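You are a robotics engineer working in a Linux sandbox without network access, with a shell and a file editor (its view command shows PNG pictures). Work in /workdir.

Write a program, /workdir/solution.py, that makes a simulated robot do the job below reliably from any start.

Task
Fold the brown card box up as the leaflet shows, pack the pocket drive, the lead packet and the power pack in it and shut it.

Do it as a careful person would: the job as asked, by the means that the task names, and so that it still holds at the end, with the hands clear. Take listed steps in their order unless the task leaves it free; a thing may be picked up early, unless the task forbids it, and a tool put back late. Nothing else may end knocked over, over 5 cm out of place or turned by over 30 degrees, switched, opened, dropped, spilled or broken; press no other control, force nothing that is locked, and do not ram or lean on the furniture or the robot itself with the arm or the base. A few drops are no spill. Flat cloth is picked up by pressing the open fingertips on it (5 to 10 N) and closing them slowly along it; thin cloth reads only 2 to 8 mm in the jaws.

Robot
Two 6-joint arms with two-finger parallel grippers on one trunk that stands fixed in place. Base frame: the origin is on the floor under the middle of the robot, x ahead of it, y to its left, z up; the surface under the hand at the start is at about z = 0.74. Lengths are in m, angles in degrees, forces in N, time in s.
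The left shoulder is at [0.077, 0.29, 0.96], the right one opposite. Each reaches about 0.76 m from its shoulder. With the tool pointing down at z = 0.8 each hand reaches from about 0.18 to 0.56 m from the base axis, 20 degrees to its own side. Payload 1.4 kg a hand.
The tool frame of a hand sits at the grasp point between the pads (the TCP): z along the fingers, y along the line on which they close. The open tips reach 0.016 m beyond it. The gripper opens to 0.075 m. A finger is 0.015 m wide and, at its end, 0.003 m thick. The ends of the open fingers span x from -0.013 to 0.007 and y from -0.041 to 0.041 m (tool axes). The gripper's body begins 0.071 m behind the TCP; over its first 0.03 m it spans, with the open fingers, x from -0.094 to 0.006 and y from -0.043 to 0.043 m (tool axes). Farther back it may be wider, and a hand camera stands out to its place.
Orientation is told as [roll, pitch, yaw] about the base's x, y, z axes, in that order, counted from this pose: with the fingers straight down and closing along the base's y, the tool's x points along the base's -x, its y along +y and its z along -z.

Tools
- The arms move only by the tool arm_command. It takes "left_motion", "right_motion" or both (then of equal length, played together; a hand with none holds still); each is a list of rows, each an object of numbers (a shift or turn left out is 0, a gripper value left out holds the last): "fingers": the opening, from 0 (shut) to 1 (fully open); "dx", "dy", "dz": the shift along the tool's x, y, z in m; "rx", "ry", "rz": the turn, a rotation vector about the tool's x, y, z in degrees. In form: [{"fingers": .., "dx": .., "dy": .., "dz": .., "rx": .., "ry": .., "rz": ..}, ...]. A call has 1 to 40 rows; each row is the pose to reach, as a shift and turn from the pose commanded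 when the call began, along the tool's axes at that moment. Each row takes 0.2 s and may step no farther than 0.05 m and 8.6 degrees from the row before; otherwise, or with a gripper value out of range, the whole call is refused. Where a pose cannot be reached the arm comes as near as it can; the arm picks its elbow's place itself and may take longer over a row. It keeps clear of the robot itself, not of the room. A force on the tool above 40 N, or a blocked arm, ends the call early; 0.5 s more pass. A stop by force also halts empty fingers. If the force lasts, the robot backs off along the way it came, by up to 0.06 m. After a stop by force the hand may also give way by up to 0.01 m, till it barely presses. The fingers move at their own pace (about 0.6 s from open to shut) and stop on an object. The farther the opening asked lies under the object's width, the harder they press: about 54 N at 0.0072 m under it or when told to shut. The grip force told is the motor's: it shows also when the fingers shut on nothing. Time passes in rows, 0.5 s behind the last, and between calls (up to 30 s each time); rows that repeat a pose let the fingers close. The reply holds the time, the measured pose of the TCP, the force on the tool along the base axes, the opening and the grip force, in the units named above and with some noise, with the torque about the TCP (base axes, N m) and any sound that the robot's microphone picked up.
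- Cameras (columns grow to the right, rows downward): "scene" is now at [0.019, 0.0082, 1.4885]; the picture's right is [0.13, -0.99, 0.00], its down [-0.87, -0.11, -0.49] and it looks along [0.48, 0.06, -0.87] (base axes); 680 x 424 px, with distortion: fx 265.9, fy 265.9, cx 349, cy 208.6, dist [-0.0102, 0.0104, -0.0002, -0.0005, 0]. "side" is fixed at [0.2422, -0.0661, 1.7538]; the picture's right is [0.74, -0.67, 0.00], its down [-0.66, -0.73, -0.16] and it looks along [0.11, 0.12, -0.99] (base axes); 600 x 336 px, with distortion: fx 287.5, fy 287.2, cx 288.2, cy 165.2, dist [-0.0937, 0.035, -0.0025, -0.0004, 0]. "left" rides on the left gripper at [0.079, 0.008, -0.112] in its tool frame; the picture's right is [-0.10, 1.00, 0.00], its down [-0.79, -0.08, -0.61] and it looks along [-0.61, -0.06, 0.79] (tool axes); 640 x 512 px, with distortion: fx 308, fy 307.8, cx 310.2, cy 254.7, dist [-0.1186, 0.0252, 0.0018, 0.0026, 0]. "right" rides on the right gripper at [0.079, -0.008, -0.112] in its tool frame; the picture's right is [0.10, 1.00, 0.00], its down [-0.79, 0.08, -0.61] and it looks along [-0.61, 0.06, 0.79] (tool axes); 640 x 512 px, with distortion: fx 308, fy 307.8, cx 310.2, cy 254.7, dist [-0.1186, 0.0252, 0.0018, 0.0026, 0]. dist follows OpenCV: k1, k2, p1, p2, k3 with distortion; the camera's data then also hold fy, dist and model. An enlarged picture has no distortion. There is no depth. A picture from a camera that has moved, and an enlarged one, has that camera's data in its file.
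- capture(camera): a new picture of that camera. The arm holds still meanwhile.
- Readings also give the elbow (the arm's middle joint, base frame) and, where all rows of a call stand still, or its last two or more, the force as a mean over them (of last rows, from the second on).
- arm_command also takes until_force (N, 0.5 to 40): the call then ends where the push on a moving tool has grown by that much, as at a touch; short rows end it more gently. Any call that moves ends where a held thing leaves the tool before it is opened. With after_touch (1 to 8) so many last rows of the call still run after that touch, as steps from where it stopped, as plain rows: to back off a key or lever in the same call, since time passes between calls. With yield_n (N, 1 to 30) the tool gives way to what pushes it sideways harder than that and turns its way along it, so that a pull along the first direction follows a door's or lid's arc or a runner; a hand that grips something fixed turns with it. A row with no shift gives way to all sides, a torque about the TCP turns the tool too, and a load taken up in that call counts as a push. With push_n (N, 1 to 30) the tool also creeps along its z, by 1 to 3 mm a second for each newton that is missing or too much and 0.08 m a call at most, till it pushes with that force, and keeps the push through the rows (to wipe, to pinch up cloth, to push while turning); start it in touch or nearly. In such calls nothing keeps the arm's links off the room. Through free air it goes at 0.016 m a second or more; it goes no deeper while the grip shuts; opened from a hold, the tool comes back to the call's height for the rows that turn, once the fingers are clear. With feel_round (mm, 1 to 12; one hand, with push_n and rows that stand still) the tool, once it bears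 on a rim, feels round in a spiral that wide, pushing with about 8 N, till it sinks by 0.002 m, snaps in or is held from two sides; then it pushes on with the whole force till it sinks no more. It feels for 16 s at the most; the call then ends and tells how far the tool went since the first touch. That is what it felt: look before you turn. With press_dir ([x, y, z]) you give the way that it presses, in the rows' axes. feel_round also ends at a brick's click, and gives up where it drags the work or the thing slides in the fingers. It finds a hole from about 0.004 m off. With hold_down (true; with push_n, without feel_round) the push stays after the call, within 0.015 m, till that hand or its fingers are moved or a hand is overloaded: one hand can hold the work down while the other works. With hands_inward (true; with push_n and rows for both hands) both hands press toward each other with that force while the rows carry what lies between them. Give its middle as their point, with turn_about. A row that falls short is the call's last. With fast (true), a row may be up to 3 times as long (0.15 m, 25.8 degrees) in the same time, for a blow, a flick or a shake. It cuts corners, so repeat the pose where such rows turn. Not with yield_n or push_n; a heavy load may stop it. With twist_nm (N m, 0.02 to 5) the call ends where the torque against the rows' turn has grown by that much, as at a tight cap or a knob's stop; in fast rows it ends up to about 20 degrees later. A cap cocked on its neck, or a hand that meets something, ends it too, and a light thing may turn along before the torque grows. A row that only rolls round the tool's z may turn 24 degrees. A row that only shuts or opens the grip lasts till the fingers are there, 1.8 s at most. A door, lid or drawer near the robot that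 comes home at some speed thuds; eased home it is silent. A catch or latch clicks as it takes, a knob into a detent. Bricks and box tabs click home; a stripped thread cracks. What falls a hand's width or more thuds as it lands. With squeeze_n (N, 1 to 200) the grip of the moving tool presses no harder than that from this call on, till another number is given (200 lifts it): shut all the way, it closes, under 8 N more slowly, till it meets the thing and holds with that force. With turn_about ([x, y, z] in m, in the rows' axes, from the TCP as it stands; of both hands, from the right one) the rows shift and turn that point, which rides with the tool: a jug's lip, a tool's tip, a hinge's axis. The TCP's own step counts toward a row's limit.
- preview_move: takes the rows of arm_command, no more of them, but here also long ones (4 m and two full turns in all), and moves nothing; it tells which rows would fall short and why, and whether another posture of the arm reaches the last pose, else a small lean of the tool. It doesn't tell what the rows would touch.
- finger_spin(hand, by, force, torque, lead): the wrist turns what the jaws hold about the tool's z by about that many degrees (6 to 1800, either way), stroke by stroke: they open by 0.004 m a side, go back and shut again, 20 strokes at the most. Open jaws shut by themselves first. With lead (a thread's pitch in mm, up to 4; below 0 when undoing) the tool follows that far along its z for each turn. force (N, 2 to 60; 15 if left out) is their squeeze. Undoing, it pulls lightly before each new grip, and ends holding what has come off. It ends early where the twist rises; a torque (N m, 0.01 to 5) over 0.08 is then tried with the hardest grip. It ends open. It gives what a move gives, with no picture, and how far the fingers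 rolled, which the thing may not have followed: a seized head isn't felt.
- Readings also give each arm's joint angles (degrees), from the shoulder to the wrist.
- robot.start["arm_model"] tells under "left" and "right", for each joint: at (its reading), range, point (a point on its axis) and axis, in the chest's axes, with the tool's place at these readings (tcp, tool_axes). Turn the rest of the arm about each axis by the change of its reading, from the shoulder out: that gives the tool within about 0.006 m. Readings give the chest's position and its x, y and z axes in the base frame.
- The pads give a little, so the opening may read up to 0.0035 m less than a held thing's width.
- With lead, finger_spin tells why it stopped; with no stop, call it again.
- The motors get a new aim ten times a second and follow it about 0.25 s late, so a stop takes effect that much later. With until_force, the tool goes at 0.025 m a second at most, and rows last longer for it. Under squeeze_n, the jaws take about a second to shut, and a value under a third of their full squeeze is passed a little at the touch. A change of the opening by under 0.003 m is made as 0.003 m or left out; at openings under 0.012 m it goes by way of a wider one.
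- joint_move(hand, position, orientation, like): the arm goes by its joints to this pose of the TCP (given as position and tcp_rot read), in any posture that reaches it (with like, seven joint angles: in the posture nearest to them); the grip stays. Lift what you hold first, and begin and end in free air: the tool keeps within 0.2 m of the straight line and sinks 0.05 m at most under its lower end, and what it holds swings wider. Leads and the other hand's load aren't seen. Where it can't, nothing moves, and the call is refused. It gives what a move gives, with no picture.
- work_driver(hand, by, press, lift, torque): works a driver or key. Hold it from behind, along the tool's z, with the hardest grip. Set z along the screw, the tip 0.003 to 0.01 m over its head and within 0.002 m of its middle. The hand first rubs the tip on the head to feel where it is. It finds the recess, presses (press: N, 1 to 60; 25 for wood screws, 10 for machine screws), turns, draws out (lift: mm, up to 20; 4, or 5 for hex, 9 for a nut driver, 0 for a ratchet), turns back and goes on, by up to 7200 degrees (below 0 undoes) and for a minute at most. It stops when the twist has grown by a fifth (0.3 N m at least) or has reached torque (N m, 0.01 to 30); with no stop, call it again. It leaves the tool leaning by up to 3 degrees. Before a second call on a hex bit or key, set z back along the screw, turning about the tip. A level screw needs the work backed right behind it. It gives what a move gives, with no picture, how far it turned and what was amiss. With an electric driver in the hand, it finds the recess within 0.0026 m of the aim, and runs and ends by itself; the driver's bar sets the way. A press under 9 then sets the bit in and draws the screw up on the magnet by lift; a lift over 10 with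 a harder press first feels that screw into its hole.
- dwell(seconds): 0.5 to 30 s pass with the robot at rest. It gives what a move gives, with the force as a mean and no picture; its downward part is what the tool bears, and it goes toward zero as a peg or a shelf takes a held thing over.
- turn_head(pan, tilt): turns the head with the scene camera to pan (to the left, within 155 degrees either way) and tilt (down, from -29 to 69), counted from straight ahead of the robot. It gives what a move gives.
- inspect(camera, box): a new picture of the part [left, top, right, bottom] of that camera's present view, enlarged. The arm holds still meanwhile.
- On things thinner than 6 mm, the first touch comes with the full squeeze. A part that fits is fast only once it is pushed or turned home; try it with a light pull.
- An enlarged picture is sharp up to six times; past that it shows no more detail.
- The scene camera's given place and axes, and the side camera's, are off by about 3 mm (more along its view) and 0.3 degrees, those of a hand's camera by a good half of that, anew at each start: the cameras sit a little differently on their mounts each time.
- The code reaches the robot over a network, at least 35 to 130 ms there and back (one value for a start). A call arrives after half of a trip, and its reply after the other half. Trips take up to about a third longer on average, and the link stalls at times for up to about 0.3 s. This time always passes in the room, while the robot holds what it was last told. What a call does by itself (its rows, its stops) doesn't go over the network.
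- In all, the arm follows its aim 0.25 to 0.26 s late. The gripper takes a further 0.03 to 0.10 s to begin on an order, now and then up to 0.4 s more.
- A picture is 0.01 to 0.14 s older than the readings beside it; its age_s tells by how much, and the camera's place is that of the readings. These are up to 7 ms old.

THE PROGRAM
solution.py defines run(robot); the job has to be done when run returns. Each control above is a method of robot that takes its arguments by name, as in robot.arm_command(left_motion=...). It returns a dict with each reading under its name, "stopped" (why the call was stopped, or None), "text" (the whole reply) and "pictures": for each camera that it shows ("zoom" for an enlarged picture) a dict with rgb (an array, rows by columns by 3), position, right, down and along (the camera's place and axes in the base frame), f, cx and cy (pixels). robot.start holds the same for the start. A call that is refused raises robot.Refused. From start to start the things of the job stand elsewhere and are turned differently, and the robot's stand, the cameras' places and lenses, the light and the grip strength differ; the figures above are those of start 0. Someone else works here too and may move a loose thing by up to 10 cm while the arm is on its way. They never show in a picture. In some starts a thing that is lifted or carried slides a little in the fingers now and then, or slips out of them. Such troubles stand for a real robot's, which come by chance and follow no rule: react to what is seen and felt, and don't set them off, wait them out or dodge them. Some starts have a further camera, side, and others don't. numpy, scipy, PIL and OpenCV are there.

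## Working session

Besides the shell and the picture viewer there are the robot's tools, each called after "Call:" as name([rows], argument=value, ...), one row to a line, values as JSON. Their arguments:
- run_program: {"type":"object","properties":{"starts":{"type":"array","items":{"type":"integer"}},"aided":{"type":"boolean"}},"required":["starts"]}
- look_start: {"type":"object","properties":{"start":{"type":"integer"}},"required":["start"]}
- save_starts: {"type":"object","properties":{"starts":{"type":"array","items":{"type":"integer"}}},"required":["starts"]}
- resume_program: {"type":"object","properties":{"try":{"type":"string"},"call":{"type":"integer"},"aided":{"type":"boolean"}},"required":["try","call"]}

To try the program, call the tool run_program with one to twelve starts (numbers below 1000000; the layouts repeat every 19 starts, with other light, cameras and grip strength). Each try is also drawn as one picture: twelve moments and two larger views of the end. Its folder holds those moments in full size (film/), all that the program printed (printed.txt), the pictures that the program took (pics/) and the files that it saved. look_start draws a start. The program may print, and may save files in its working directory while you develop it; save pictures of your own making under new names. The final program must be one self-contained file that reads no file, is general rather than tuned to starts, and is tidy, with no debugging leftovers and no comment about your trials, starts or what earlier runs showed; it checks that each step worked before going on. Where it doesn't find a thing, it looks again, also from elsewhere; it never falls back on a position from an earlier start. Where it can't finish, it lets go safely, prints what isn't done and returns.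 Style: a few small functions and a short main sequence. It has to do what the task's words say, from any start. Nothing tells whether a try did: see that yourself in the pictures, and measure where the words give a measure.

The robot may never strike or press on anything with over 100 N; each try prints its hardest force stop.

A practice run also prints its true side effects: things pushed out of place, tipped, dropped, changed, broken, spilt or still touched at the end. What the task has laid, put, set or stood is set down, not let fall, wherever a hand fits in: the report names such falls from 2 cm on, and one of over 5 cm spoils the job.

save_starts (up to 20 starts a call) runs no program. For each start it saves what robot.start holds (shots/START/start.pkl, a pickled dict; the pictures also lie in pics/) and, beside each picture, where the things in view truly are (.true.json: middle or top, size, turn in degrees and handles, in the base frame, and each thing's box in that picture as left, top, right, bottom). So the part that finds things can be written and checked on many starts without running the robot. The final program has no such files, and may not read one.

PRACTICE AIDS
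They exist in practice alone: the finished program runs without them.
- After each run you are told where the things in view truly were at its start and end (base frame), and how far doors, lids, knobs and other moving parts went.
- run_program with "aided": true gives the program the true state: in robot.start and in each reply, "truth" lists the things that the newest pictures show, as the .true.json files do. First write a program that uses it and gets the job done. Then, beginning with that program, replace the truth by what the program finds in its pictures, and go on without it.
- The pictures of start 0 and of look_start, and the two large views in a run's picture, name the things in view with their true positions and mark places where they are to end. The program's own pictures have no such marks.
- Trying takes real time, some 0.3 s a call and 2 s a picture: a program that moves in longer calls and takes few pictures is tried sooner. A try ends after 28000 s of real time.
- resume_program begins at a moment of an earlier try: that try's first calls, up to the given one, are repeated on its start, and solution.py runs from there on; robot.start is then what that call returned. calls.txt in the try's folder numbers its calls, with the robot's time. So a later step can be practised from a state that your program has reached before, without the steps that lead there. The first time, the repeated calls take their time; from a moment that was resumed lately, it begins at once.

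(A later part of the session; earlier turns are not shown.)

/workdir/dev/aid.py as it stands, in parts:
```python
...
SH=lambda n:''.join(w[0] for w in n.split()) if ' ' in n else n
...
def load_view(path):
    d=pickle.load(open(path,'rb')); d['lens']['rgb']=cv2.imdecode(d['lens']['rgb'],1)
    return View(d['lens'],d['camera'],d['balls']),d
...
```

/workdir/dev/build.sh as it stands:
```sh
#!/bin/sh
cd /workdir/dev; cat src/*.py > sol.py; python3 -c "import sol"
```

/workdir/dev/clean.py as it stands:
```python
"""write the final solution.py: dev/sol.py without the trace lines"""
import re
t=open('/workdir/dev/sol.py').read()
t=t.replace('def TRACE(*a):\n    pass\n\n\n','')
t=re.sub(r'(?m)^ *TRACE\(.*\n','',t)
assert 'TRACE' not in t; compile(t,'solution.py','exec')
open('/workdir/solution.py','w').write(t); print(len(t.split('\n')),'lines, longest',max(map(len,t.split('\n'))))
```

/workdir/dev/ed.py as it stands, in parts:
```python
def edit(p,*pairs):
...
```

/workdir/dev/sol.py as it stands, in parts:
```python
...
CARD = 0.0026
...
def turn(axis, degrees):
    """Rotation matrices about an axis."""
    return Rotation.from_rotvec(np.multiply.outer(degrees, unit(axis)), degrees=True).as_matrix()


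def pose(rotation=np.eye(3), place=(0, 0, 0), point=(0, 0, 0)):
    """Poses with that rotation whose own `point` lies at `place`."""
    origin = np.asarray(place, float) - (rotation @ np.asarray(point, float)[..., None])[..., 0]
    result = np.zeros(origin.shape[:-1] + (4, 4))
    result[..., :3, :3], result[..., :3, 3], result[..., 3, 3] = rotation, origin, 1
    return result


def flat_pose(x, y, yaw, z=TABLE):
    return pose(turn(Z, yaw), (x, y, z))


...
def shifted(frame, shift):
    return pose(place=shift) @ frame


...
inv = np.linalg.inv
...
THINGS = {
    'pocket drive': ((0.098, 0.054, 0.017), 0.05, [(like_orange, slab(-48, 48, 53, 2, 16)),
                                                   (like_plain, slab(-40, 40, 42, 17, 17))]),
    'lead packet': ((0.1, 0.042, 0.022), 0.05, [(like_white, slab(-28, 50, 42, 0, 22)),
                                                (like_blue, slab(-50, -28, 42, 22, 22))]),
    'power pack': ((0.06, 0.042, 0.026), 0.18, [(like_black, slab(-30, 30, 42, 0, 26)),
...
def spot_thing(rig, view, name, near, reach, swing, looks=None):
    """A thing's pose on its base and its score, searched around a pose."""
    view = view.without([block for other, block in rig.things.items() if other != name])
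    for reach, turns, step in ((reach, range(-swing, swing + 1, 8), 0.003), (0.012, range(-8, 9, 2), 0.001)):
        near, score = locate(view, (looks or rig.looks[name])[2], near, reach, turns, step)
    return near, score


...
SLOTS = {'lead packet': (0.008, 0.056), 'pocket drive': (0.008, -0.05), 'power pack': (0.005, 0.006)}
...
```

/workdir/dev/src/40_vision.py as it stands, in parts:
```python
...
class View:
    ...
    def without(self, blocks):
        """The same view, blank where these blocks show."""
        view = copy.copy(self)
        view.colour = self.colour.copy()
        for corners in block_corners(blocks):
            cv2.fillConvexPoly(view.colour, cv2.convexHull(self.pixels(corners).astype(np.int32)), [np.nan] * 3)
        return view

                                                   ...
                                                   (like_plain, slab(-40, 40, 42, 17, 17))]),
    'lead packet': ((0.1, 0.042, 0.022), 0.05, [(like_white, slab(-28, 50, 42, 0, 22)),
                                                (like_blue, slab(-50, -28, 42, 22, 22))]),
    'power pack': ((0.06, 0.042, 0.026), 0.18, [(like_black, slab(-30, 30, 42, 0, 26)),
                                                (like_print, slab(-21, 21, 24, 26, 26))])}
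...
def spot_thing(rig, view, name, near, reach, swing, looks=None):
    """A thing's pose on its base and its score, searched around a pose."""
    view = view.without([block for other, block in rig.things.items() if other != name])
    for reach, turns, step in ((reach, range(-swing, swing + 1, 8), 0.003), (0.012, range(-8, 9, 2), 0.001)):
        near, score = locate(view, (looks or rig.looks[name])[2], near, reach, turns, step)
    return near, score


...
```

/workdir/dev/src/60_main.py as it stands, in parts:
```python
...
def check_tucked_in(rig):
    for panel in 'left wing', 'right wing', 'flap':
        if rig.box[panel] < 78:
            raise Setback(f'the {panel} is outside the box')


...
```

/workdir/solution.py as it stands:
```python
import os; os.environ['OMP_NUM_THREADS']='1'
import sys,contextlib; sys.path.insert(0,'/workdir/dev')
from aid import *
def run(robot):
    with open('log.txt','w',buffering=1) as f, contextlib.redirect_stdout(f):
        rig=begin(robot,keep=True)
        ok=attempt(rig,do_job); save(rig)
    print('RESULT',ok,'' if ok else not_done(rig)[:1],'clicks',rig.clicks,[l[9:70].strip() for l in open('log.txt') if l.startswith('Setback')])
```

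```bash
cd /workdir; cat dev/src/30_rig.py; ls runs/089_start75/view_03[45]*
```

```text
# ---------------------------------------------------------------- the robot

PLATE = (-0.2, -0.4, 0.81), (0.17, 0.4, 0.86)  # two corners of the plate that the robot's arms stand on


def given_camera(picture):
    axes = np.transpose([picture['right'], picture['down'], picture['along']])
    return pose(Rotation.from_matrix(axes).as_matrix(), picture['position'])


class Rig:
    """The robot, moved along lists of joint positions, and what is known of the table."""

    def __init__(self, robot):
        self.robot, self.reading = robot, robot.start
        chest = np.array(robot.start['chest position'])
        self.lenses = robot.start['pictures']
        self.head = given_camera(self.lenses['scene'])
        self.arms = {hand: Arm(robot.start['arm_model'][hand], chest,
                               inv(self.read_tool(hand)) @ given_camera(self.lenses[hand])) for hand in HANDS}
        self.aim = {hand: self.joints(hand) for hand in HANDS}
        self.opening = {hand: robot.start[f'{hand}_width'] for hand in HANDS}
        self.queue, self.adrift, self.gripping = {hand: [] for hand in HANDS}, set(), None
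        self.box, self.mat, self.clicks, self.effort = None, None, 0, 0
        self.things, self.looks, self.packed = {}, dict(THINGS), set()
        self.fixtures = {'table': between((-1, -1, 0), (2, 1, TABLE)), 'plate': between(*PLATE)}
        for hand, s in SIGN.items():
            self.fixtures[f'{hand} shoulder'] = between((0, 0.3 * s - 0.06, 0.86), (0.12, 0.3 * s + 0.06, 1))

    @property
    def place(self):
        return self.box['floor']

    def set_box(self, box):
        """Take on a new state of the box; what is packed goes along with it."""
        change, self.box = box['floor'] @ inv(self.place), box
        self.things = {name: (change @ frame if name in self.packed else frame, half)
                       for name, (frame, half) in self.things.items()}

    def read_tool(self, hand):
        rotation = Rotation.from_euler('xyz', self.reading[f'{hand}_tcp_rot'], degrees=True).as_matrix()
        return pose(rotation @ DOWN, self.reading[f'{hand}_position'])

    def joints(self, hand):
        return self.arms[hand].inverse(self.read_tool(hand))[0]

    def tool(self, hand):
        return self.arms[hand].true_pose(self.joints(hand))

    def note(self, reply):
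        self.reading = reply
        self.clicks += 'click' in reply['text']

    def wait(self, seconds):
        self.note(self.robot.dwell(seconds=seconds))

    def turn_head(self, pan, tilt):
        self.robot.turn_head(pan=pan, tilt=tilt)
        self.head = given_camera(self.robot.capture(camera='scene')['pictures']['scene'])

    def jump(self, hand, joints):
        """Go through free air to these joints; the robot's own aim is then known exactly."""
        tool = self.arms[hand].forward(joints)[0]
        angles = Rotation.from_matrix(tool[:3, :3] @ DOWN).as_euler('xyz', degrees=True)
        self.note(self.robot.joint_move(hand=hand, position=tool[:3, 3].tolist(), orientation=angles.tolist()))
        self.aim[hand] = joints
        self.adrift.discard(hand)

    def add(self, hand, tools, step=0.01, opening=None, force=None, point=TIP):
        """Queue rows of `step` through true poses, each with an opening and a force at `point`."""
        arm, rows, tools = self.arms[hand], self.queue[hand], np.reshape(tools, (-1, 4, 4))
        joints, width = rows[-1] if rows else (self.aim[hand], self.opening[hand])
        widths = np.broadcast_to(width if opening is None else opening, len(tools))
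        forces = np.broadcast_to(0 * Z if force is None else force, (len(tools), 3))
        for tool, goal_width, push in zip(tools, widths, forces):
            goal, count, excess = arm.joints_for(tool, push, point), 0, 2
            while excess > 1:
                count = max(count + 1, int(np.ceil(count * excess)))
                way = [arm.forward(q)[0] for q in np.linspace(joints, goal, count + 1)]
                moves = np.array([mismatch(a, b) for a, b in zip(way[1:], way)])
                excess = max(np.linalg.norm(moves[:, :3], axis=1).max() / step,
                             np.degrees(np.linalg.norm(moves[:, 3:], axis=1).max()) / min(8.3, step * 600))
            rows += zip(np.linspace(joints, goal, count + 1)[1:], np.linspace(width, goal_width, count + 1)[1:])
            joints, width = goal, goal_width

    def stay(self, hand, count, opening=None):
        """Queue rows in which only the fingers may move."""
        joints, width = self.queue[hand][-1] if self.queue[hand] else (self.aim[hand], self.opening[hand])
        self.queue[hand] += [(joints, width if opening is None else opening)] * count

    def align(self):
        """Let the hand with fewer rows queued wait for the other."""
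        for hand in HANDS:
            self.stay(hand, len(self.queue[OTHER[hand]]) - len(self.queue[hand]))

    def rows_of(self, hand, steps):
        start, rows = inv(self.arms[hand].forward(self.aim[hand])[0]), []
        for joints, width in steps:
            move = mismatch(start @ self.arms[hand].forward(joints)[0], np.eye(4))
            values = [*move[:3], *np.degrees(move[3:]), min(width / MAX_OPENING, 1)]
            rows.append(dict(zip(('dx', 'dy', 'dz', 'rx', 'ry', 'rz', 'fingers'), map(float, values))))
        return rows

    def only_a_hitch(self, trouble):
        """Whether a move may go on: card left a hand that only guides it, or a row fell a little short."""
        if 'left the tool' in trouble:
            return f'({self.gripping} hand)' not in trouble
        return 'other arm' in trouble or 'short by 0.0 m' in trouble

    def play(self, **options):
        """Carry out the queued rows of both hands together, going on after a hitch."""
        movers, hitches = [hand for hand in HANDS if self.queue[hand]], 0
        self.align()
        queue, self.queue = self.queue, {hand: [] for hand in HANDS}
        while queue['left']:
            motions = {f'{hand}_motion': self.rows_of(hand, queue[hand][:40]) for hand in movers}
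            self.note(self.robot.arm_command(**motions, **options))
            short = {hand: text for key, text in self.reading.items() for hand in HANDS
                     if key.startswith(f'{hand} hand')}
            trouble = self.reading['stopped'] or ' '.join(short.values())
            done = min(int((re.findall(r'row (\d+)', trouble) + [40])[0]), len(queue['left']))
            for hand in movers:
                self.aim[hand], self.opening[hand] = queue[hand][done - 1]
            if trouble:
                TRACE('stop', *short, trouble, [self.tool(h)[:3, 3] * 1e3 for h in short], [self.tool(h)[:3, 0] * 100 for h in short], [self.reading[f'{hand}_contact_force'] for hand in HANDS])
                movers = HANDS if self.reading['stopped'] else movers
                self.aim.update({hand: self.joints(hand) for hand in (HANDS if self.reading['stopped'] else short)})
                self.adrift.update(short)
                hitches, done = hitches + 1, done - 1
                if hitches > 3 or not self.only_a_hitch(trouble):
                    raise Setback(f'a hand was stopped: {trouble}')
                for hand in HANDS:
                    joints, width = queue[hand][done]
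                    queue[hand][done:done] = [(q, width) for q in np.linspace(self.aim[hand], joints, 4)[1:-1]]
            queue = {hand: queue[hand][done:] for hand in HANDS}

    def bound_for(self, hand):
        """The true poses that a hand's queued rows lead through."""
        return np.array([self.tool(hand)] + [self.arms[hand].true_pose(joints) for joints, _ in self.queue[hand]])


class Rehearsal(Rig):
    """A copy of the rig, with the box elsewhere, that plans an action and stops short of moving."""

    def __init__(self, rig, place):
        vars(self).update(vars(rig), effort=0)
        self.set_box({**rig.box, 'floor': place})

    def align(self, *_):
        raise StopIteration

    add = align

    def effort_of(self, action, *arguments):
        try:
            action(self, *arguments)
        except StopIteration:
            return self.effort
        except Setback:
            return np.inf


# ---------------------------------------------------------------- planning

def orientations(most=65):
    """A grid of tool rotations that point downward, and for each the direction up to the wrist."""
    leans = [(a, b, 0) for a in range(-70, 71, 10) for b in range(-70, 71, 10) if np.hypot(a, b) <= most]
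    tilts = Rotation.from_rotvec(leans, degrees=True).as_matrix()
    grid = (tilts[:, None] @ turn(Z, np.arange(-160.0, 161, 20)) @ DOWN).reshape(-1, 3, 3)
    return grid, -grid[:, :, 2]


def degrees_between(a, b):
    return np.degrees(np.arccos(np.clip(unit(a) @ unit(b), -1, 1)))


# The clearance wanted round each ball of hand and forearm; it grows from the fingertips up.
MARGIN = np.r_[np.clip(0.002 - (hand_balls(0)[:, 2] - TIP[2]) * 0.16, 0, 0.02), [0.025] * 6]


def obstacles(rig, box):
    """All blocks to keep clear of, with the box in this state."""
    change = box['floor'] @ inv(rig.place)
    packed = {name: (change @ rig.things[name][0], rig.things[name][1]) for name in rig.packed}
    return {**rig.fixtures, **rig.things, **packed, **panel_blocks(box)}


def crowding(balls, blocks, touch=(), others=None):
    """How far the balls reach into their margin round the obstacles: 0 is clear, 1 is touching."""
    centres, radii = balls[..., :3], balls[..., 3]
    worst = np.zeros(radii.shape)
    for name, block in blocks.items():
        depth = 1 - (block_distance(centres, block) - radii) / MARGIN
        if name in touch:
            depth[..., :FINGER_BALLS] = 0
        elif name == 'table' or name in PANELS and abs(block[0][2, 3] - TABLE) < CARD:
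            depth[..., :FINGER_BALLS] -= 0.003 / MARGIN[:FINGER_BALLS]
        worst = np.maximum(worst, depth)
    if others is not None:
        near = worst.max(-1) < 1
        ours, theirs = centres[near], others[:, :3]
        squares = (ours ** 2).sum(-1)[..., None] + (theirs ** 2).sum(-1) - 2 * ours @ theirs.T
        gaps = (np.sqrt(np.abs(squares, dtype=np.float32)) - others[:, 3].astype(np.float32)).min(-1) - radii[near]
        worst[near] = np.maximum(worst[near], 1 - gaps / 0.03)
    return worst.max(-1)


def ranked(rig, hand, paths, taste, opening, states=None, touch=(), others=None):
    """Yield the numbers and costs of clear paths (candidates x steps of poses), the cheapest first."""
    arm, steps = rig.arms[hand], paths.shape[1]
    numbers = np.flatnonzero(np.isfinite(taste))
    joints, slack, _ = arm.inverse(paths[numbers])
    fit = (slack.min(1) > 4) & (np.abs(np.diff(joints, axis=1)).max((1, 2), initial=0) < 1.5)
    cost = (np.asarray(taste)[numbers] + 3 * np.maximum(14 - slack.min(1), 0)
            + 2 * np.maximum(np.degrees(joints[..., 2]).max(1) - 150, 0))
    order = np.argsort(np.where(fit, cost, np.inf))[:fit.sum()]
    numbers, cost = numbers[order], np.r_[cost[order], [np.inf] * 41]
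    scenes, waiting = [obstacles(rig, state) for state in states or [rig.box] * steps], []
    for first in range(0, len(numbers), 40):
        batch = np.arange(first, min(first + 40, len(numbers)))
        crowd = np.zeros(len(batch))
        for k in sorted(range(steps), key=lambda k: k % 3 != 1):
            if len(batch):
                balls = arm.balls(paths[numbers[batch], k], opening)[1]
                crowd = np.maximum(crowd, crowding(balls, scenes[k], touch, others))
                batch, crowd = batch[crowd < 0.85], crowd[crowd < 0.85]
        waiting = sorted(waiting + list(zip(cost[batch] + 100 * crowd ** 2, numbers[batch])))
        while waiting and waiting[0][0] <= cost[first + 40]:
            yield waiting.pop(0)[::-1]


def commanded(rig, hand, tools, force):
    """The poses that the robot is told for pushing in these ones; by them it keeps clear of itself."""
    arm = rig.arms[hand]
    return np.array([arm.forward(arm.joints_for(tool, force))[0] for tool in tools])


def allowed(rig, hand, aims):
    """Whether commanded poses stay within the joints' range and off the robot's plate."""
    slack, balls = rig.arms[hand].balls(aims, 0.02)
    return slack.min() > 0.7 and (block_distance(balls[..., :3], rig.fixtures['plate']) > balls[..., 3]).all()


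def swept(rig, hand, path, opening):
    """A thinned set of balls over all that an arm passes through on a path."""
    balls = rig.arms[hand].balls(np.reshape(path, (-1, 4, 4)), opening)[1].reshape(-1, 4)
    return balls[np.unique(np.round(balls / (0.016, 0.016, 0.016, 0.01)), axis=0, return_index=True)[1]]


def standing(rig, hand):
    return swept(rig, hand, rig.tool(hand), rig.opening[hand])


def travel(rig, hand, goal, opening=None):
    """Queue the clearest of a few routes through free air, after the other hand's rows if need be."""
    arm, start, other = rig.arms[hand], rig.bound_for(hand)[-1], OTHER[hand]
    width, ahead = max(rig.opening[hand], opening or 0), rig.bound_for(other)
    ahead = ahead[min(len(rig.queue[hand]), len(ahead) - 1):]
    others = swept(rig, other, ahead[::-2], MAX_OPENING), swept(rig, other, ahead[-1], MAX_OPENING)
    blocks, away, routes = obstacles(rig, rig.box), unit((goal - ahead[-1])[:3, 3] * (1, 1, 0)), []
    for aside, wait, rise, drop in itertools.product((0, 0.06, 0.12), range(len(ahead) < 2, 2), *[(0, 0.06, 0.13)] * 2):
        stops = [shifted(start, Z * rise + away * aside * (rise > 0)), shifted(goal, Z * drop + away * aside), goal]
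        joints, slack, _ = arm.inverse(np.array([start] + stops))
        if slack[1:3].min() < min(2, slack[0] - 1e-6) and rise + drop + aside:
            continue
        way = np.concatenate([np.linspace(a, b, n + 2)[1:-1] for a, b, n in zip(joints, joints[1:], (2, 12, 2))])
        balls = arm.balls(np.array([arm.forward(q)[0] for q in way]), width)[1]
        crowd = np.maximum(crowding(balls, blocks), 1.2 * crowding(balls, {}, others=others[wait])).max()
        routes.append((crowd + rise + drop + aside + 0.1 * wait, len(routes), crowd, wait, stops[0 if rise else 1:]))
        if crowd < 0.05 or aside and min(routes)[2] < 0.5:
            break
    *_, crowd, wait, stops = min(routes)
    TRACE('route', hand, crowd)
    if wait:
        rig.align()
    rig.add(hand, stops, 0.045, opening)

runs/089_start75/view_0340.pkl
runs/089_start75/view_0342.pkl
runs/089_start75/view_0344.pkl
runs/089_start75/view_0351.pkl
runs/089_start75/view_0352.pkl
runs/089_start75/view_0353.pkl
runs/089_start75/view_0354.pkl
```

```bash
cd /workdir; for n in "lead packet" "pocket drive" "power pack"; do echo "== $n"; grep -h -A1 "^grip $n" runs/079_*/log.txt runs/089_*/log.txt | grep look | sed 's/  look ..//' | tr '\n' ';'; echo; done; cat > /tmp/v.py <<'E'
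import sys,glob; sys.path.insert(0,'/workdir/dev')
from aid import *
ims=[]
for p in sys.argv[1:]:
    v,d=load_view(p); im=v.lens['rgb'][:,:,::-1].copy(); ims.append(cv2.resize(im,(480,384))); print(p,d['name'])
cv2.imwrite('/tmp/a.png',np.hstack(ims))
E
ls runs/089_start75/view_03*; grep -n "look\|grip\|STEP" runs/089_start75/log.txt | tail -18
```

```text
== lead packet
 0.22 [ 2.8 -0.2] -0; 0.11 [-2.8  0.2] -0; 0.06 [6.5 1.8] -0; 0.08 [7.1 1.1] 0; 0.25 [-0.7  0.7] 2; 0.29 [-0.7  0.7] -0; 0.38 [-2.2 -0.6] 2; 0.06 [0. 0.] -0; 0.07 [ 1.4 -0.1] 2; 0.32 [-4.2  0.2] 2; 0.26 [0. 0.] -0; 0.03 [ 6.3 -1. ] 2; 0.25 [1.5 1.4] 2; 0.32 [-2.2 -0.6] 2; 0.36 [-1.4  0.1] 0; 0.28 [-2.9 -1.3] 2; 0.26 [-2.3 -3.4] 2;
== pocket drive
 0.21 [-0.  0.] -0; 0.22 [2.2 0.6] -0; 0.20 [-4.2  1.7] -2; 0.23 [ 2.1 -0.8] 0; 0.20 [-0.7 -0.7] -2; 0.21 [-0.7  0.7] -0; 0.23 [-1.4  0.1] -0; 0.21 [2.2 0.6] -2; 0.21 [-0.1 -1.4] -2; 0.23 [-0.1 -1.4] 0; 0.23 [-0.7  0.7] -0; 0.19 [ 0.7 -0.7] -0; 0.20 [ 4.9 -2.3] -0; 0.18 [-0.7 -0.7] -0; 0.21 [ 1.4 -0.1] 0; 0.20 [5.  0.4] -0; 0.20 [-0.  0.] 0;
== power pack
 0.28 [-0.7 -0.7] 0; 0.00 [ 20.  -22.3] -12; 0.00 [-22.1   7.4] -22; 0.00 [-10.4  31. ] 2; 0.00 [-20.1  22.2] -0; 0.00 [-7.1 30. ] 0; 0.27 [1.5 1.3] -2; 0.00 [-0.7 -0.7] 0; 0.00 [-22.2  20.4] -18; 0.00 [-15.3  17.2] -20; 0.01 [  5.8 -21.6] 24; 0.00 [ 15.9 -22. ] -8; 0.00 [-17.3  24.8] 0; 0.00 [-14.9  27. ] 2; 0.00 [-15.9  22.1] -8; 0.00 [  5.4 -18. ] 16; 0.00 [-12.   26.9] -8;
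runs/089_start75/view_0303.pkl
runs/089_start75/view_0304.pkl
runs/089_start75/view_0305.pkl
runs/089_start75/view_0306.pkl
runs/089_start75/view_0312.pkl
runs/089_start75/view_0313.pkl
runs/089_start75/view_0314.pkl
runs/089_start75/view_0315.pkl
runs/089_start75/view_0316.pkl
runs/089_start75/view_0318.pkl
runs/089_start75/view_0320.pkl
runs/089_start75/view_0327.pkl
runs/089_start75/view_0328.pkl
runs/089_start75/view_0329.pkl
runs/089_start75/view_0330.pkl
runs/089_start75/view_0336.pkl
runs/089_start75/view_0337.pkl
runs/089_start75/view_0338.pkl
runs/089_start75/view_0339.pkl
runs/089_start75/view_0340.pkl
runs/089_start75/view_0342.pkl
runs/089_start75/view_0344.pkl
runs/089_start75/view_0351.pkl
runs/089_start75/view_0352.pkl
runs/089_start75/view_0353.pkl
runs/089_start75/view_0354.pkl
runs/089_start75/view_0360.pkl
runs/089_start75/view_0361.pkl
runs/089_start75/view_0362.pkl
runs/089_start75/view_0363.pkl
runs/089_start75/view_0381.pkl
runs/089_start75/view_0382.pkl
runs/089_start75/view_0383.pkl
runs/089_start75/view_0386.pkl
runs/089_start75/view_0387.pkl
runs/089_start75/view_0388.pkl
83:260 STEP flap fold_on_lid 0 t=722
89:277 STEP back wall raise_back 0 t=775
96:292 STEP lead packet pack 0 t=842
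98:  look lp 0.46 [-0. -1.] -2
99:  look lp 0.42 [-2. -2.] 2
100:grip lead packet 42.0 41.0
101:  look lp 0.36 [-1.4  0.1] 0
106:316 STEP pocket drive pack 0 t=879
108:  look pd 0.22 [ 0.1 -2. ] 2
109:  look pd 0.22 [-2. -1.] 0
110:grip pocket drive 54.0 53.6
111:  look pd 0.21 [ 1.4 -0.1] 0
116:340 STEP power pack pack 0 t=913
118:  look pp 0.34 [1. 1.] 0
119:  look pp 0.32 [1. 0.] 2
120:grip power pack 60.0 59.8
121:  look pp 0.00 [-15.9  22.1] -8
125:363 STEP lid shut_lid 0 t=948
```

```bash
cd /workdir; python /tmp/v.py runs/089_start75/view_0351.pkl runs/089_start75/view_0303.pkl runs/089_start75/view_0327.pkl; sed -n 1,200p dev/src/20_arm.py | grep -n "def hand_balls" -A22
```

```text
runs/089_start75/view_0351.pkl left
runs/089_start75/view_0303.pkl right
runs/089_start75/view_0327.pkl right
7:def hand_balls(opening):
8-    """Balls (x, y, z, radius) that cover the hand, in the tool frame; the fingers come first."""
9-    finger = []
10-    for z, back, thick in ((13, -6, 3), (7, -12, 4), (0, -18, 6), (-7, -24, 8), (-15, -31, 11),
11-                           (-25, -44, 16), (-37, -64, 23), (-50, -94, 25)):
12-        radius = max(thick / 2, 2.5)
13-        for x in np.linspace(back + radius, 6 - radius, int((6 - back) / (2 * radius)) + 1):
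14-            finger += [(x, s * (opening * 500 + thick / 2), z, radius) for s in (1, -1)]
15-    rail = [(x, y, -68, 15) for x in (-81, -56, -31, -7) for y in (-32, -11, 11, 32)]
16-    motor = [(-44, 0, z, 31) for z in (-105, -135, -165)] + [(-80, 0, -92, 18)]
17-    camera = [(x, 0, -120, 11) for x in (0, 20, 40, 60)] + [(85, 0, -118, 21)]
18-    return np.array(finger + rail + motor + camera) / 1000
19-
20-
21-FINGER_BALLS = len(hand_balls(0)) - 25
22-
23-
24-class Arm:
25-    """One arm's kinematics (radians), with a fitted model of how the tool lies off its readings."""
26-    # Expected sizes of the joint offsets, the camera's mount error, the stand's error and the sag.
27-    SPREAD = np.r_[0.02, 0.02, 0.02, 0.06, 0.02, 0.03, [0.0015] * 3, [0.003] * 3, [0.012] * 3, [0.012] * 3,
28-                   0.003, 0.003, 0.008, 0.015]
29-
```

View /tmp/a.png

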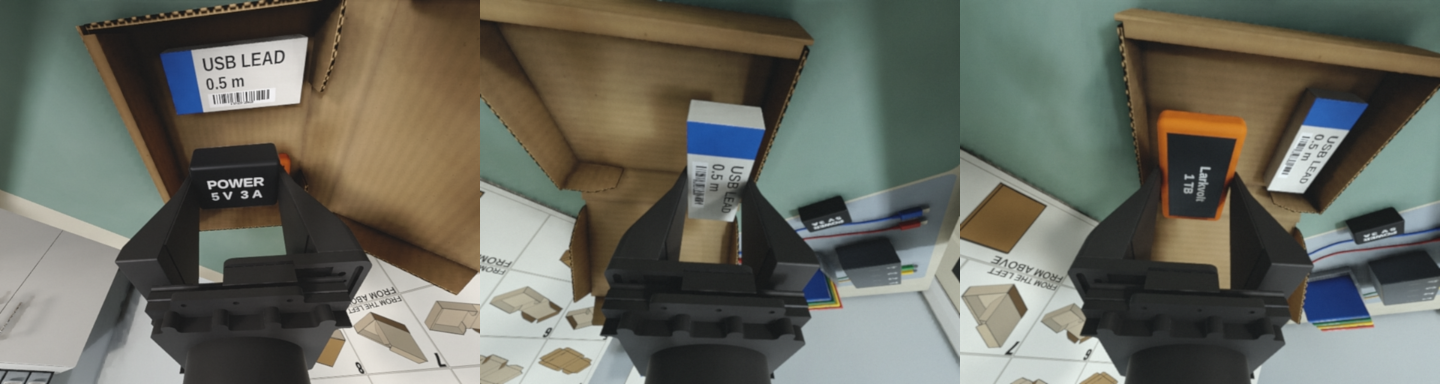

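```bash
cd /workdir; cat > /tmp/held.py <<'E'
import sys,glob,pickle,re; sys.path.insert(0,'/workdir/dev')
from aid import *
class R: pass
for d in sorted(glob.glob('runs/089_*')+glob.glob('runs/079_*')):
    L=open(d+'/log.txt').read().split('\n'); out=d[5:]
    for i,l in enumerate(L):
        if l.startswith('grip') and 'look' in L[i+1] and 'SEEN' in L[i+2]:
            name=' '.join(l.split()[1:3]); n=int(L[i+2].split()[0])-3
            view,info=load_view(f'{d}/view_{n:04d}.pkl')
            exp=shifted(info['box']['floor']@flat_pose(*SLOTS[name],0,CARD),Z*0.056)
            res=[]
            for things in (info['things'],{}):
                rig=R(); rig.things=things; rig.looks=dict(THINGS)
                f,s=max((spot_thing(rig,view,name,exp@pose(turn(Z,a)),0.02,16) for a in (0,180)),key=lambda x:x[1])
                e=inv(exp)@f; res.append(f'{s:.2f} {e[0,3]*1e3:.0f},{e[1,3]*1e3:.0f}')
            out+=f' | {SH(name)} '+' > '.join(res)
    print(out,flush=True)
E
OMP_NUM_THREADS=1 python /tmp/held.py
```

```text
079_start60 | lp 0.22 -3,0 > 0.22 -3,0 | pd 0.21 -0,0 > 0.21 -0,0 | pp 0.07 1,-1 > 0.28 1,1
079_start61 | lp 0.11 3,-0 > 0.11 3,-0 | pd 0.22 -2,-1 > 0.22 -2,-1 | pp 0.00 -19,22 > 0.36 -1,-2
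079_start62 | lp 0.06 -6,-2 > 0.06 -6,-2 | pd 0.20 -4,2 > 0.20 -4,2 | pp 0.00 -18,21 > 0.37 2,-4
079_start63 | lp 0.08 -7,-1 > 0.08 -7,-1 | pd 0.23 2,-1 > 0.23 2,-1 | pp 0.00 -9,32 > 0.34 -0,-4
079_start64 | lp 0.25 -1,1 > 0.25 -1,1 | pd 0.20 -1,-1 > 0.20 -1,-1 | pp 0.00 -19,23 > 0.28 2,1
079_start65 | lp 0.29 -1,1 > 0.29 -1,1 | pd 0.21 -1,1 > 0.21 -1,1 | pp 0.00 -8,32 > 0.37 -0,-4
079_start66 | lp 0.38 -2,-1 > 0.38 -2,-1 | pd 0.23 -1,0 > 0.23 -1,0 | pp 0.06 1,9 > 0.28 1,1
079_start67 | lp 0.06 0,0 > 0.06 0,0 | pd 0.21 -2,-1 > 0.21 -2,-1 | pp 0.00 -19,23 > 0.29 1,-1
079_start68 | lp 0.07 -1,0 > 0.07 -1,0 | pd 0.21 -0,-1 > 0.21 -0,-1 | pp 0.00 -13,25 > 0.34 1,-4
079_start69 | lp 0.32 -4,0 > 0.32 -4,0 | pd 0.23 0,1 > 0.23 0,1 | pp 0.00 -14,19 > 0.32 0,-5
089_start70 | lp 0.26 0,0 > 0.26 0,0 | pd 0.23 1,-1 > 0.23 1,-1 | pp 0.01 -6,22 > 0.26 3,-1
089_start71 | lp 0.03 -6,1 > 0.03 -6,1 | pd 0.19 -1,1 > 0.19 -1,1 | pp 0.00 -16,22 > 0.35 0,-5
089_start72 | lp 0.25 1,1 > 0.25 1,1 | pd 0.20 -5,2 > 0.20 -5,2 | pp 0.00 -17,25 > 0.30 4,-1
089_start73
089_start74 | lp 0.32 -2,-1 > 0.32 -2,-1 | pd 0.18 1,1 > 0.18 1,1 | pp 0.00 -15,27 > 0.36 0,-5
089_start75 | lp 0.36 -1,0 > 0.36 -1,0 | pd 0.21 1,-0 > 0.21 1,-0 | pp 0.00 -16,22 > 0.39 1,-3
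089_start76 | lp 0.28 -3,-1 > 0.28 -3,-1 | pd 0.20 -5,-0 > 0.20 -5,-0 | pp 0.00 -5,18 > 0.33 -3,-1
089_start77 | lp 0.26 -2,-3 > 0.26 -2,-3 | pd 0.20 0,0 > 0.20 0,0 | pp 0.00 -12,27 > 0.38 1,-1
```

```bash
cd /workdir; cat /tmp/f.py | head -30; cp -r dev/src dev/src_089; python - <<'E'
import sys; sys.path.insert(0,'dev'); from ed import edit
edit('40_vision.py',
 ("'lead packet': ((0.1, 0.042, 0.022), 0.05,","'lead packet': ((0.1, 0.042, 0.022), 0.12,"),
 ("'power pack': ((0.06, 0.042, 0.026), 0.18,","'power pack': ((0.06, 0.042, 0.026), 0.12,"),
 ('''    """A thing's pose on its base and its score, searched around a pose."""
    view = view.without([block for other, block in rig.things.items() if other != name])
''','''    """A thing's pose on its base and its score, searched around a pose; the things beside it are blanked."""
    view = view.without([block for other, block in rig.things.items() if other != name and block[0][2, 3] > near[2, 3]])
'''))
edit('60_main.py',("        if rig.box[panel] < 78:","        if rig.box[panel] < 50:"))
E
sh dev/build.sh; for r in 087 088 084 083; do OMP_NUM_THREADS=1 python /tmp/f.py $r 2>&1 | tail -12; done
```

```text
import sys,glob,types; sys.path.insert(0,'/workdir/dev')
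from aid import *
for run in sys.argv[1:]:
  for f in sorted(glob.glob(f'/workdir/runs/{run}_*/view_*.pkl')):
    v,d=load_view(f)
    if d['name']=='scene' or v.camera[2,3]<0.99 or v.camera[2,3]>1.05 or v.camera[2,2]>-0.8: continue
    ray=v.camera[:3,:3]@(0,-0.13,0.25); spot=v.camera[:3,3]+ray
    name=min(d['things'],key=lambda n:np.linalg.norm((d['things'][n][0][:3,3]-spot)[:2]))
    if np.linalg.norm((d['things'][name][0][:3,3]-spot)[:2])>0.003: continue
    rig=types.SimpleNamespace(things=d['things'],looks=dict(THINGS))
    r=[(spot_thing(rig,v,name,footing(rig,name),0.13,180,l),l) for l in (THINGS[name],*tumbled(name))]
    print(f[14:],name,np.array([s/l[1] for (_,s),l in r]),[t['tilt'] for t in d['truth'] or [] if t['name']==name])
087_start66/view_0311.pkl lead packet [0.  1.3 2.3 0. ] [90]
087_start66/view_0316.pkl lead packet [0.  2.4 1.4 0. ] [180]
087_start66/view_0366.pkl pocket drive [0.1 2.2 1.3 0. ] [180]
087_start66/view_0417.pkl power pack [0.1 0.6 0.8 0. ] [0]
088_start66/view_0311.pkl lead packet [0.  1.3 2.3 0. ] [90]
088_start66/view_0316.pkl lead packet [0.  2.4 1.4 0. ] [180]
088_start66/view_0366.pkl pocket drive [0.2 0.9 2.2 0. ] [90]
088_start66/view_0371.pkl pocket drive [0.2 2.4 1.3 0. ] [180]
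088_start66/view_0421.pkl power pack [0.3 1.4 1.8 0.2] [90]
088_start66/view_0426.pkl power pack [0.  1.8 1.3 0. ] [180]
088_start66/view_0430.pkl power pack [0.1 1.9 1.3 0. ] [180]
```

```bash
cd /workdir; python /tmp/v.py runs/087_start66/view_0417.pkl; grep -A8 "^grip power" runs/087_start66/log.txt | cut -c1-200 | head -24
```

```text
runs/087_start66/view_0417.pkl right
grip power pack 60.0 60.0
stop stopped in row 10 (right hand): the held thing left the tool; the commanded pose is now the measured one [] [] [[0.3, -0.8, 1.6], [-0.2, 0.1, 0.9]]
SLIP power pack 0 [ 9.9 96.6 70.2]
   TRUE power pack [118.  216.4  13. ] yaw 94 tilt 0
  plan r pp 8 up -12,13 cam 36,-92 tip -20,140,142 | False
fallen [0.  0.8 0.6 0.7] [44.2 95.5  0. ] 173.9
Setback: emulated slip
424 SEEN 0.85 bw=37 flap=71 fw=90 iw=92 lbe=91 lfe=90 ls=90 lw=88 rbe=85 rfe=90 rs=90 rw=85 wt=87 at [385.8 -98.3] 48.3
  thing power pack True 0.00 [ 308.9 -106.5] -28
--
grip power pack 60.0 59.7
  look pp 0.03 [-2.7  1.6] 0
439 SEEN 0.78 bw=37 flap=69 fw=90 iw=92 lbe=90 lfe=90 ls=90 lw=88 lid=4 rbe=88 rfe=90 rs=90 rw=87 wt=87 at [385.6 -98.7] 48.4 TRUE lid=-0
447 SEEN 0.83 bw=37 flap=70 fw=90 iw=92 lbe=90 lfe=90 ls=90 lw=91 rbe=85 rfe=90 rs=90 rw=87 wt=87 at [386.4 -98.6] 48.2
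  thing power pack True 0.32 [384.4 -91. ] 48
   TRUE power pack [-1.6  7.2 16. ] yaw 1 tilt 0
RESULT True
```

View /tmp/a.png

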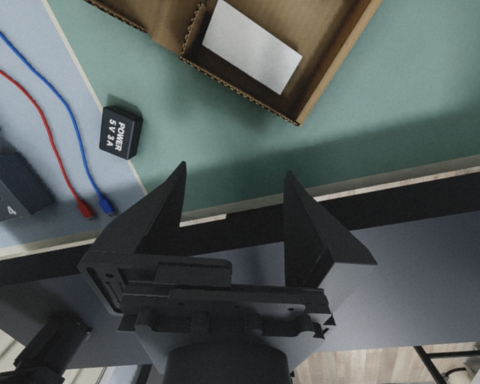

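```bash
cd /workdir; sh dev/build.sh; python dev/clean.py; python -m pyflakes solution.py 2>&1 | head; grep -n "open(\|pickle\|truth\|print(\|#" solution.py | cut -c1-170; sed -n 1,175p solution.py
```

```text
2149 lines, longest 120
python3.13: No module named pyflakes
35:# ---------------------------------------------------------------- geometry
87:# ---------------------------------------------------------------- the card blank
191:# ---------------------------------------------------------------- the arms
194:STIFFNESS = np.array([280.0, 420.0, 330.0, 14.0, 13.0, 10.0])  # N m per radian
216:    # Expected sizes of the joint offsets, the camera's mount error, the stand's error and the sag.
327:# ---------------------------------------------------------------- the robot
329:PLATE = (-0.2, -0.4, 0.81), (0.17, 0.4, 0.86)  # two corners of the plate that the robot's arms stand on
488:# ---------------------------------------------------------------- planning
502:# The clearance wanted round each ball of hand and forearm; it grows from the fingertips up.
602:# ---------------------------------------------------------------- seeing
805:def like_print(colour):
818:# Each thing's looks: its size, the score from which it counts as seen, and the parts that it is known by.
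1038:# ---------------------------------------------------------------- handling the card
1040:ABOVE = 0.07  # the height from which the hands come down to their work
1041:FLEX = 0.0002  # m per N that the fingertips give way unseen by the joints
1447:# Stages of the roll: the three front creases' angles, the push backward and upward, and how far from
1448:# its crease the inner wall is pushed (mm; 0 is at its edge, less is the opening while the near finger pushes).
1593:# Stages of shutting: the angles of back wall, lid and flap, the push backward and upward, the hand's lean
1594:# backward, how far from the lid's edge the far finger pushes and the opening (mm).
1634:# ---------------------------------------------------------------- handling the things
1813:# ---------------------------------------------------------------- the single folds
1815:HANDLE = 'left back ear'  # the first fold; the blank is then slid and tipped by it
1888:# ---------------------------------------------------------------- room on the mat
1993:# ---------------------------------------------------------------- the job
1995:# Where the box's floor best lies for each part of the job: x, y and yaw.
1999:# Each step's crease, the angle that it has to keep, the box's place, the action and how far that bends it.
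2011:# Where each thing lies in the box.
2021:        print('Setback:', trouble)
2146:        print('The box is folded, packed and shut.')
2148:        print('Not done:', ', '.join(not_done(rig)))
"""Fold the flat card box, pack three things in it and shut it.

The blank serves as the target on which the cameras and both arms are calibrated. Card springs
back, so one hand holds the box down while the other bends each crease past its angle. After each
step a model of the box is fitted to new pictures, and a step that has not held is taken again.

Lengths are in m and angles in degrees unless noted; a pose is a 4 x 4 matrix. The box frame
has its origin under the middle of the box's floor: x toward the lid, y to the left, z up.
"""
import contextlib
import copy
import itertools
import re

import cv2
import numpy as np
from scipy.spatial import ConvexHull
from scipy.spatial.transform import Rotation

TABLE = 0.74
CARD = 0.0026
HANDS = ('left', 'right')
SIGN = {'left': 1, 'right': -1}
OTHER = {'left': 'right', 'right': 'left'}
X, Y, Z = np.eye(3)
DOWN = np.diag([-1.0, 1.0, -1.0])
TIP = np.array([0.001, 0.0, 0.016])
MAX_OPENING = 0.075


class Setback(Exception):
    """A step could not be planned or did not work."""


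# ---------------------------------------------------------------- geometry

def unit(v):
    return np.asarray(v, float) / np.linalg.norm(v, axis=-1, keepdims=True)


def turn(axis, degrees):
    """Rotation matrices about an axis."""
    return Rotation.from_rotvec(np.multiply.outer(degrees, unit(axis)), degrees=True).as_matrix()


def pose(rotation=np.eye(3), place=(0, 0, 0), point=(0, 0, 0)):
    """Poses with that rotation whose own `point` lies at `place`."""
    origin = np.asarray(place, float) - (rotation @ np.asarray(point, float)[..., None])[..., 0]
    result = np.zeros(origin.shape[:-1] + (4, 4))
    result[..., :3, :3], result[..., :3, 3], result[..., 3, 3] = rotation, origin, 1
    return result


def flat_pose(x, y, yaw, z=TABLE):
    return pose(turn(Z, yaw), (x, y, z))


def yaw_of(frame):
    return np.degrees(np.arctan2(frame[1, 0], frame[0, 0]))


def carry(frame, points):
    """Points of a frame, seen from outside it."""
    points = np.asarray(points, float)
    if points.ndim == 1:
        return frame[..., :3, :3] @ points + frame[..., :3, 3]
    return points @ np.swapaxes(frame[..., :3, :3], -1, -2) + frame[..., None, :3, 3]


def shifted(frame, shift):
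    return pose(place=shift) @ frame


def twist(six):
    """The pose given by a shift and a rotation vector in radians."""
    return pose(cv2.Rodrigues(np.array(six[3:], float))[0], six[:3])


def mismatch(a, b):
    """Shift and rotation vector (radians) from pose b to pose a."""
    return np.r_[a[:3, 3] - b[:3, 3], Rotation.from_matrix(a[:3, :3] @ b[:3, :3].T).as_rotvec()]


inv = np.linalg.inv


# ---------------------------------------------------------------- the card blank

def blank_panels():
    """Each panel's parent, a point and the axis of its crease, and its outline when flat."""
    def mirrored(outline):
        return [(x, -y) for x, y in outline[::-1]]

    def whole(half):
        return half + mirrored(half)

    panels = {
        'floor': (None, (0, 0), X, whole([(-74, 96.7), (74, 96.7)])),
        'front wall': ('floor', (-74, 0), Y, whole([(-117, 98.2), (-74, 98.2)])),
        'wall top': ('front wall', (-116.5, 0), Y, whole([(-124, 93.6), (-117, 93.8)])),
        'inner wall': ('wall top', (-123.8, 0), Y, whole(
            [(-164.5, 36), (-167.5, 38), (-167.5, 69), (-164.5, 71), (-164.5, 91), (-124, 93.6)])),
        'back wall': ('floor', (74, 0), -Y, whole([(74, 96.6), (117.2, 96.6)])),
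        'lid': ('back wall', (116.5, 0), -Y, whole([(117.2, 93), (254.6, 93)])),
        'flap': ('lid', (253.7, 0), -Y, whole([(254, 86.4), (289.4, 75.6)]))}
    outlines = {
        'side': [(-70.6, 96.7), (-71.4, 99.8), (-71.4, 139.4), (71.4, 139.4), (71.4, 99.8), (70.6, 96.7)],
        'front ear': [(-70.6, 99.8), (-126.2, 99.8), (-126.2, 127.8), (-106, 137.8), (-70.6, 137.8)],
        'back ear': [(70.6, 99.8), (70.6, 137.8), (101.6, 137.8), (121.4, 127.5), (121.4, 99.8)],
        'wing': [(123.5, 92), (125.5, 100), (131.5, 108), (143, 116.5), (161.5, 126.6), (234.7, 126.6),
                 (247.5, 92)]}
    for hand, s in SIGN.items():
        for part, parent, point, axis in (('side', 'floor', (0, 96.7 * s), X * s),
                                          ('front ear', f'{hand} side', (-70.6, 0), Y),
                                          ('back ear', f'{hand} side', (70.6, 0), -Y),
                                          ('wing', 'lid', (0, 92 * s), X * s)):
            outline = outlines[part] if s > 0 else mirrored(outlines[part])
            panels[f'{hand} {part}'] = parent, point, axis, outline
    return {name: (parent, np.r_[np.array(point) / 1000, CARD / 2], axis, np.array(outline) / 1000)
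            for name, (parent, point, axis, outline) in panels.items()}


PANELS = blank_panels()
CREASES = list(PANELS)[1:]
FRONT = 'front wall', 'wall top', 'inner wall'
TRAY = {'front wall': 89.5, 'wall top': 87, 'inner wall': 92,
        **{f'{hand} {part}': 90 for hand in HANDS for part in ('side', 'front ear')}}


def flat_box(place):
    """The state of a box holds its floor's pose and each crease's angle."""
    return {'floor': place, **dict.fromkeys(CREASES, 0.0)}


def latched(box):
    """Whether the front wall is rolled over the ears, so that the tray stands."""
    return box['front wall'] > 80 and box['wall top'] + box['inner wall'] > 165


def loose_creases(box):
    """The creases that can have moved: those worked on, or next to one, and not held by the latched wall."""
    return [name for name in CREASES if not (latched(box) and name in TRAY)
            and any(box[crease] for crease in (name, PANELS[name][0]) if crease != 'floor')]


def hinge(crease, angle):
    """The motion of a panel against its parent when its crease is bent."""
    _, point, axis, _ = PANELS[crease]
    return pose(cv2.Rodrigues(axis * np.radians(angle))[0], point, point)


def panel_frames(box):
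    """For each panel, the pose that takes its flat outline to where it is."""
    frames = {'floor': box['floor']}
    for name in CREASES:
        frames[name] = frames[PANELS[name][0]] @ hinge(name, box[name])
    return frames


def panel_block(name, frame):
    """The block around a panel: its pose and half size."""
    low, high = PANELS[name][3].min(0), PANELS[name][3].max(0)
    return frame @ pose(place=np.r_[(low + high) / 2, CARD / 2]), np.r_[(high - low) / 2, CARD / 2]


def panel_blocks(box):
    return {name: panel_block(name, frame) for name, frame in panel_frames(box).items()}


def between(low, high):
    """The block between two corners."""
    return pose(place=np.add(low, high) / 2), np.subtract(high, low) / 2


def block_corners(blocks):
```

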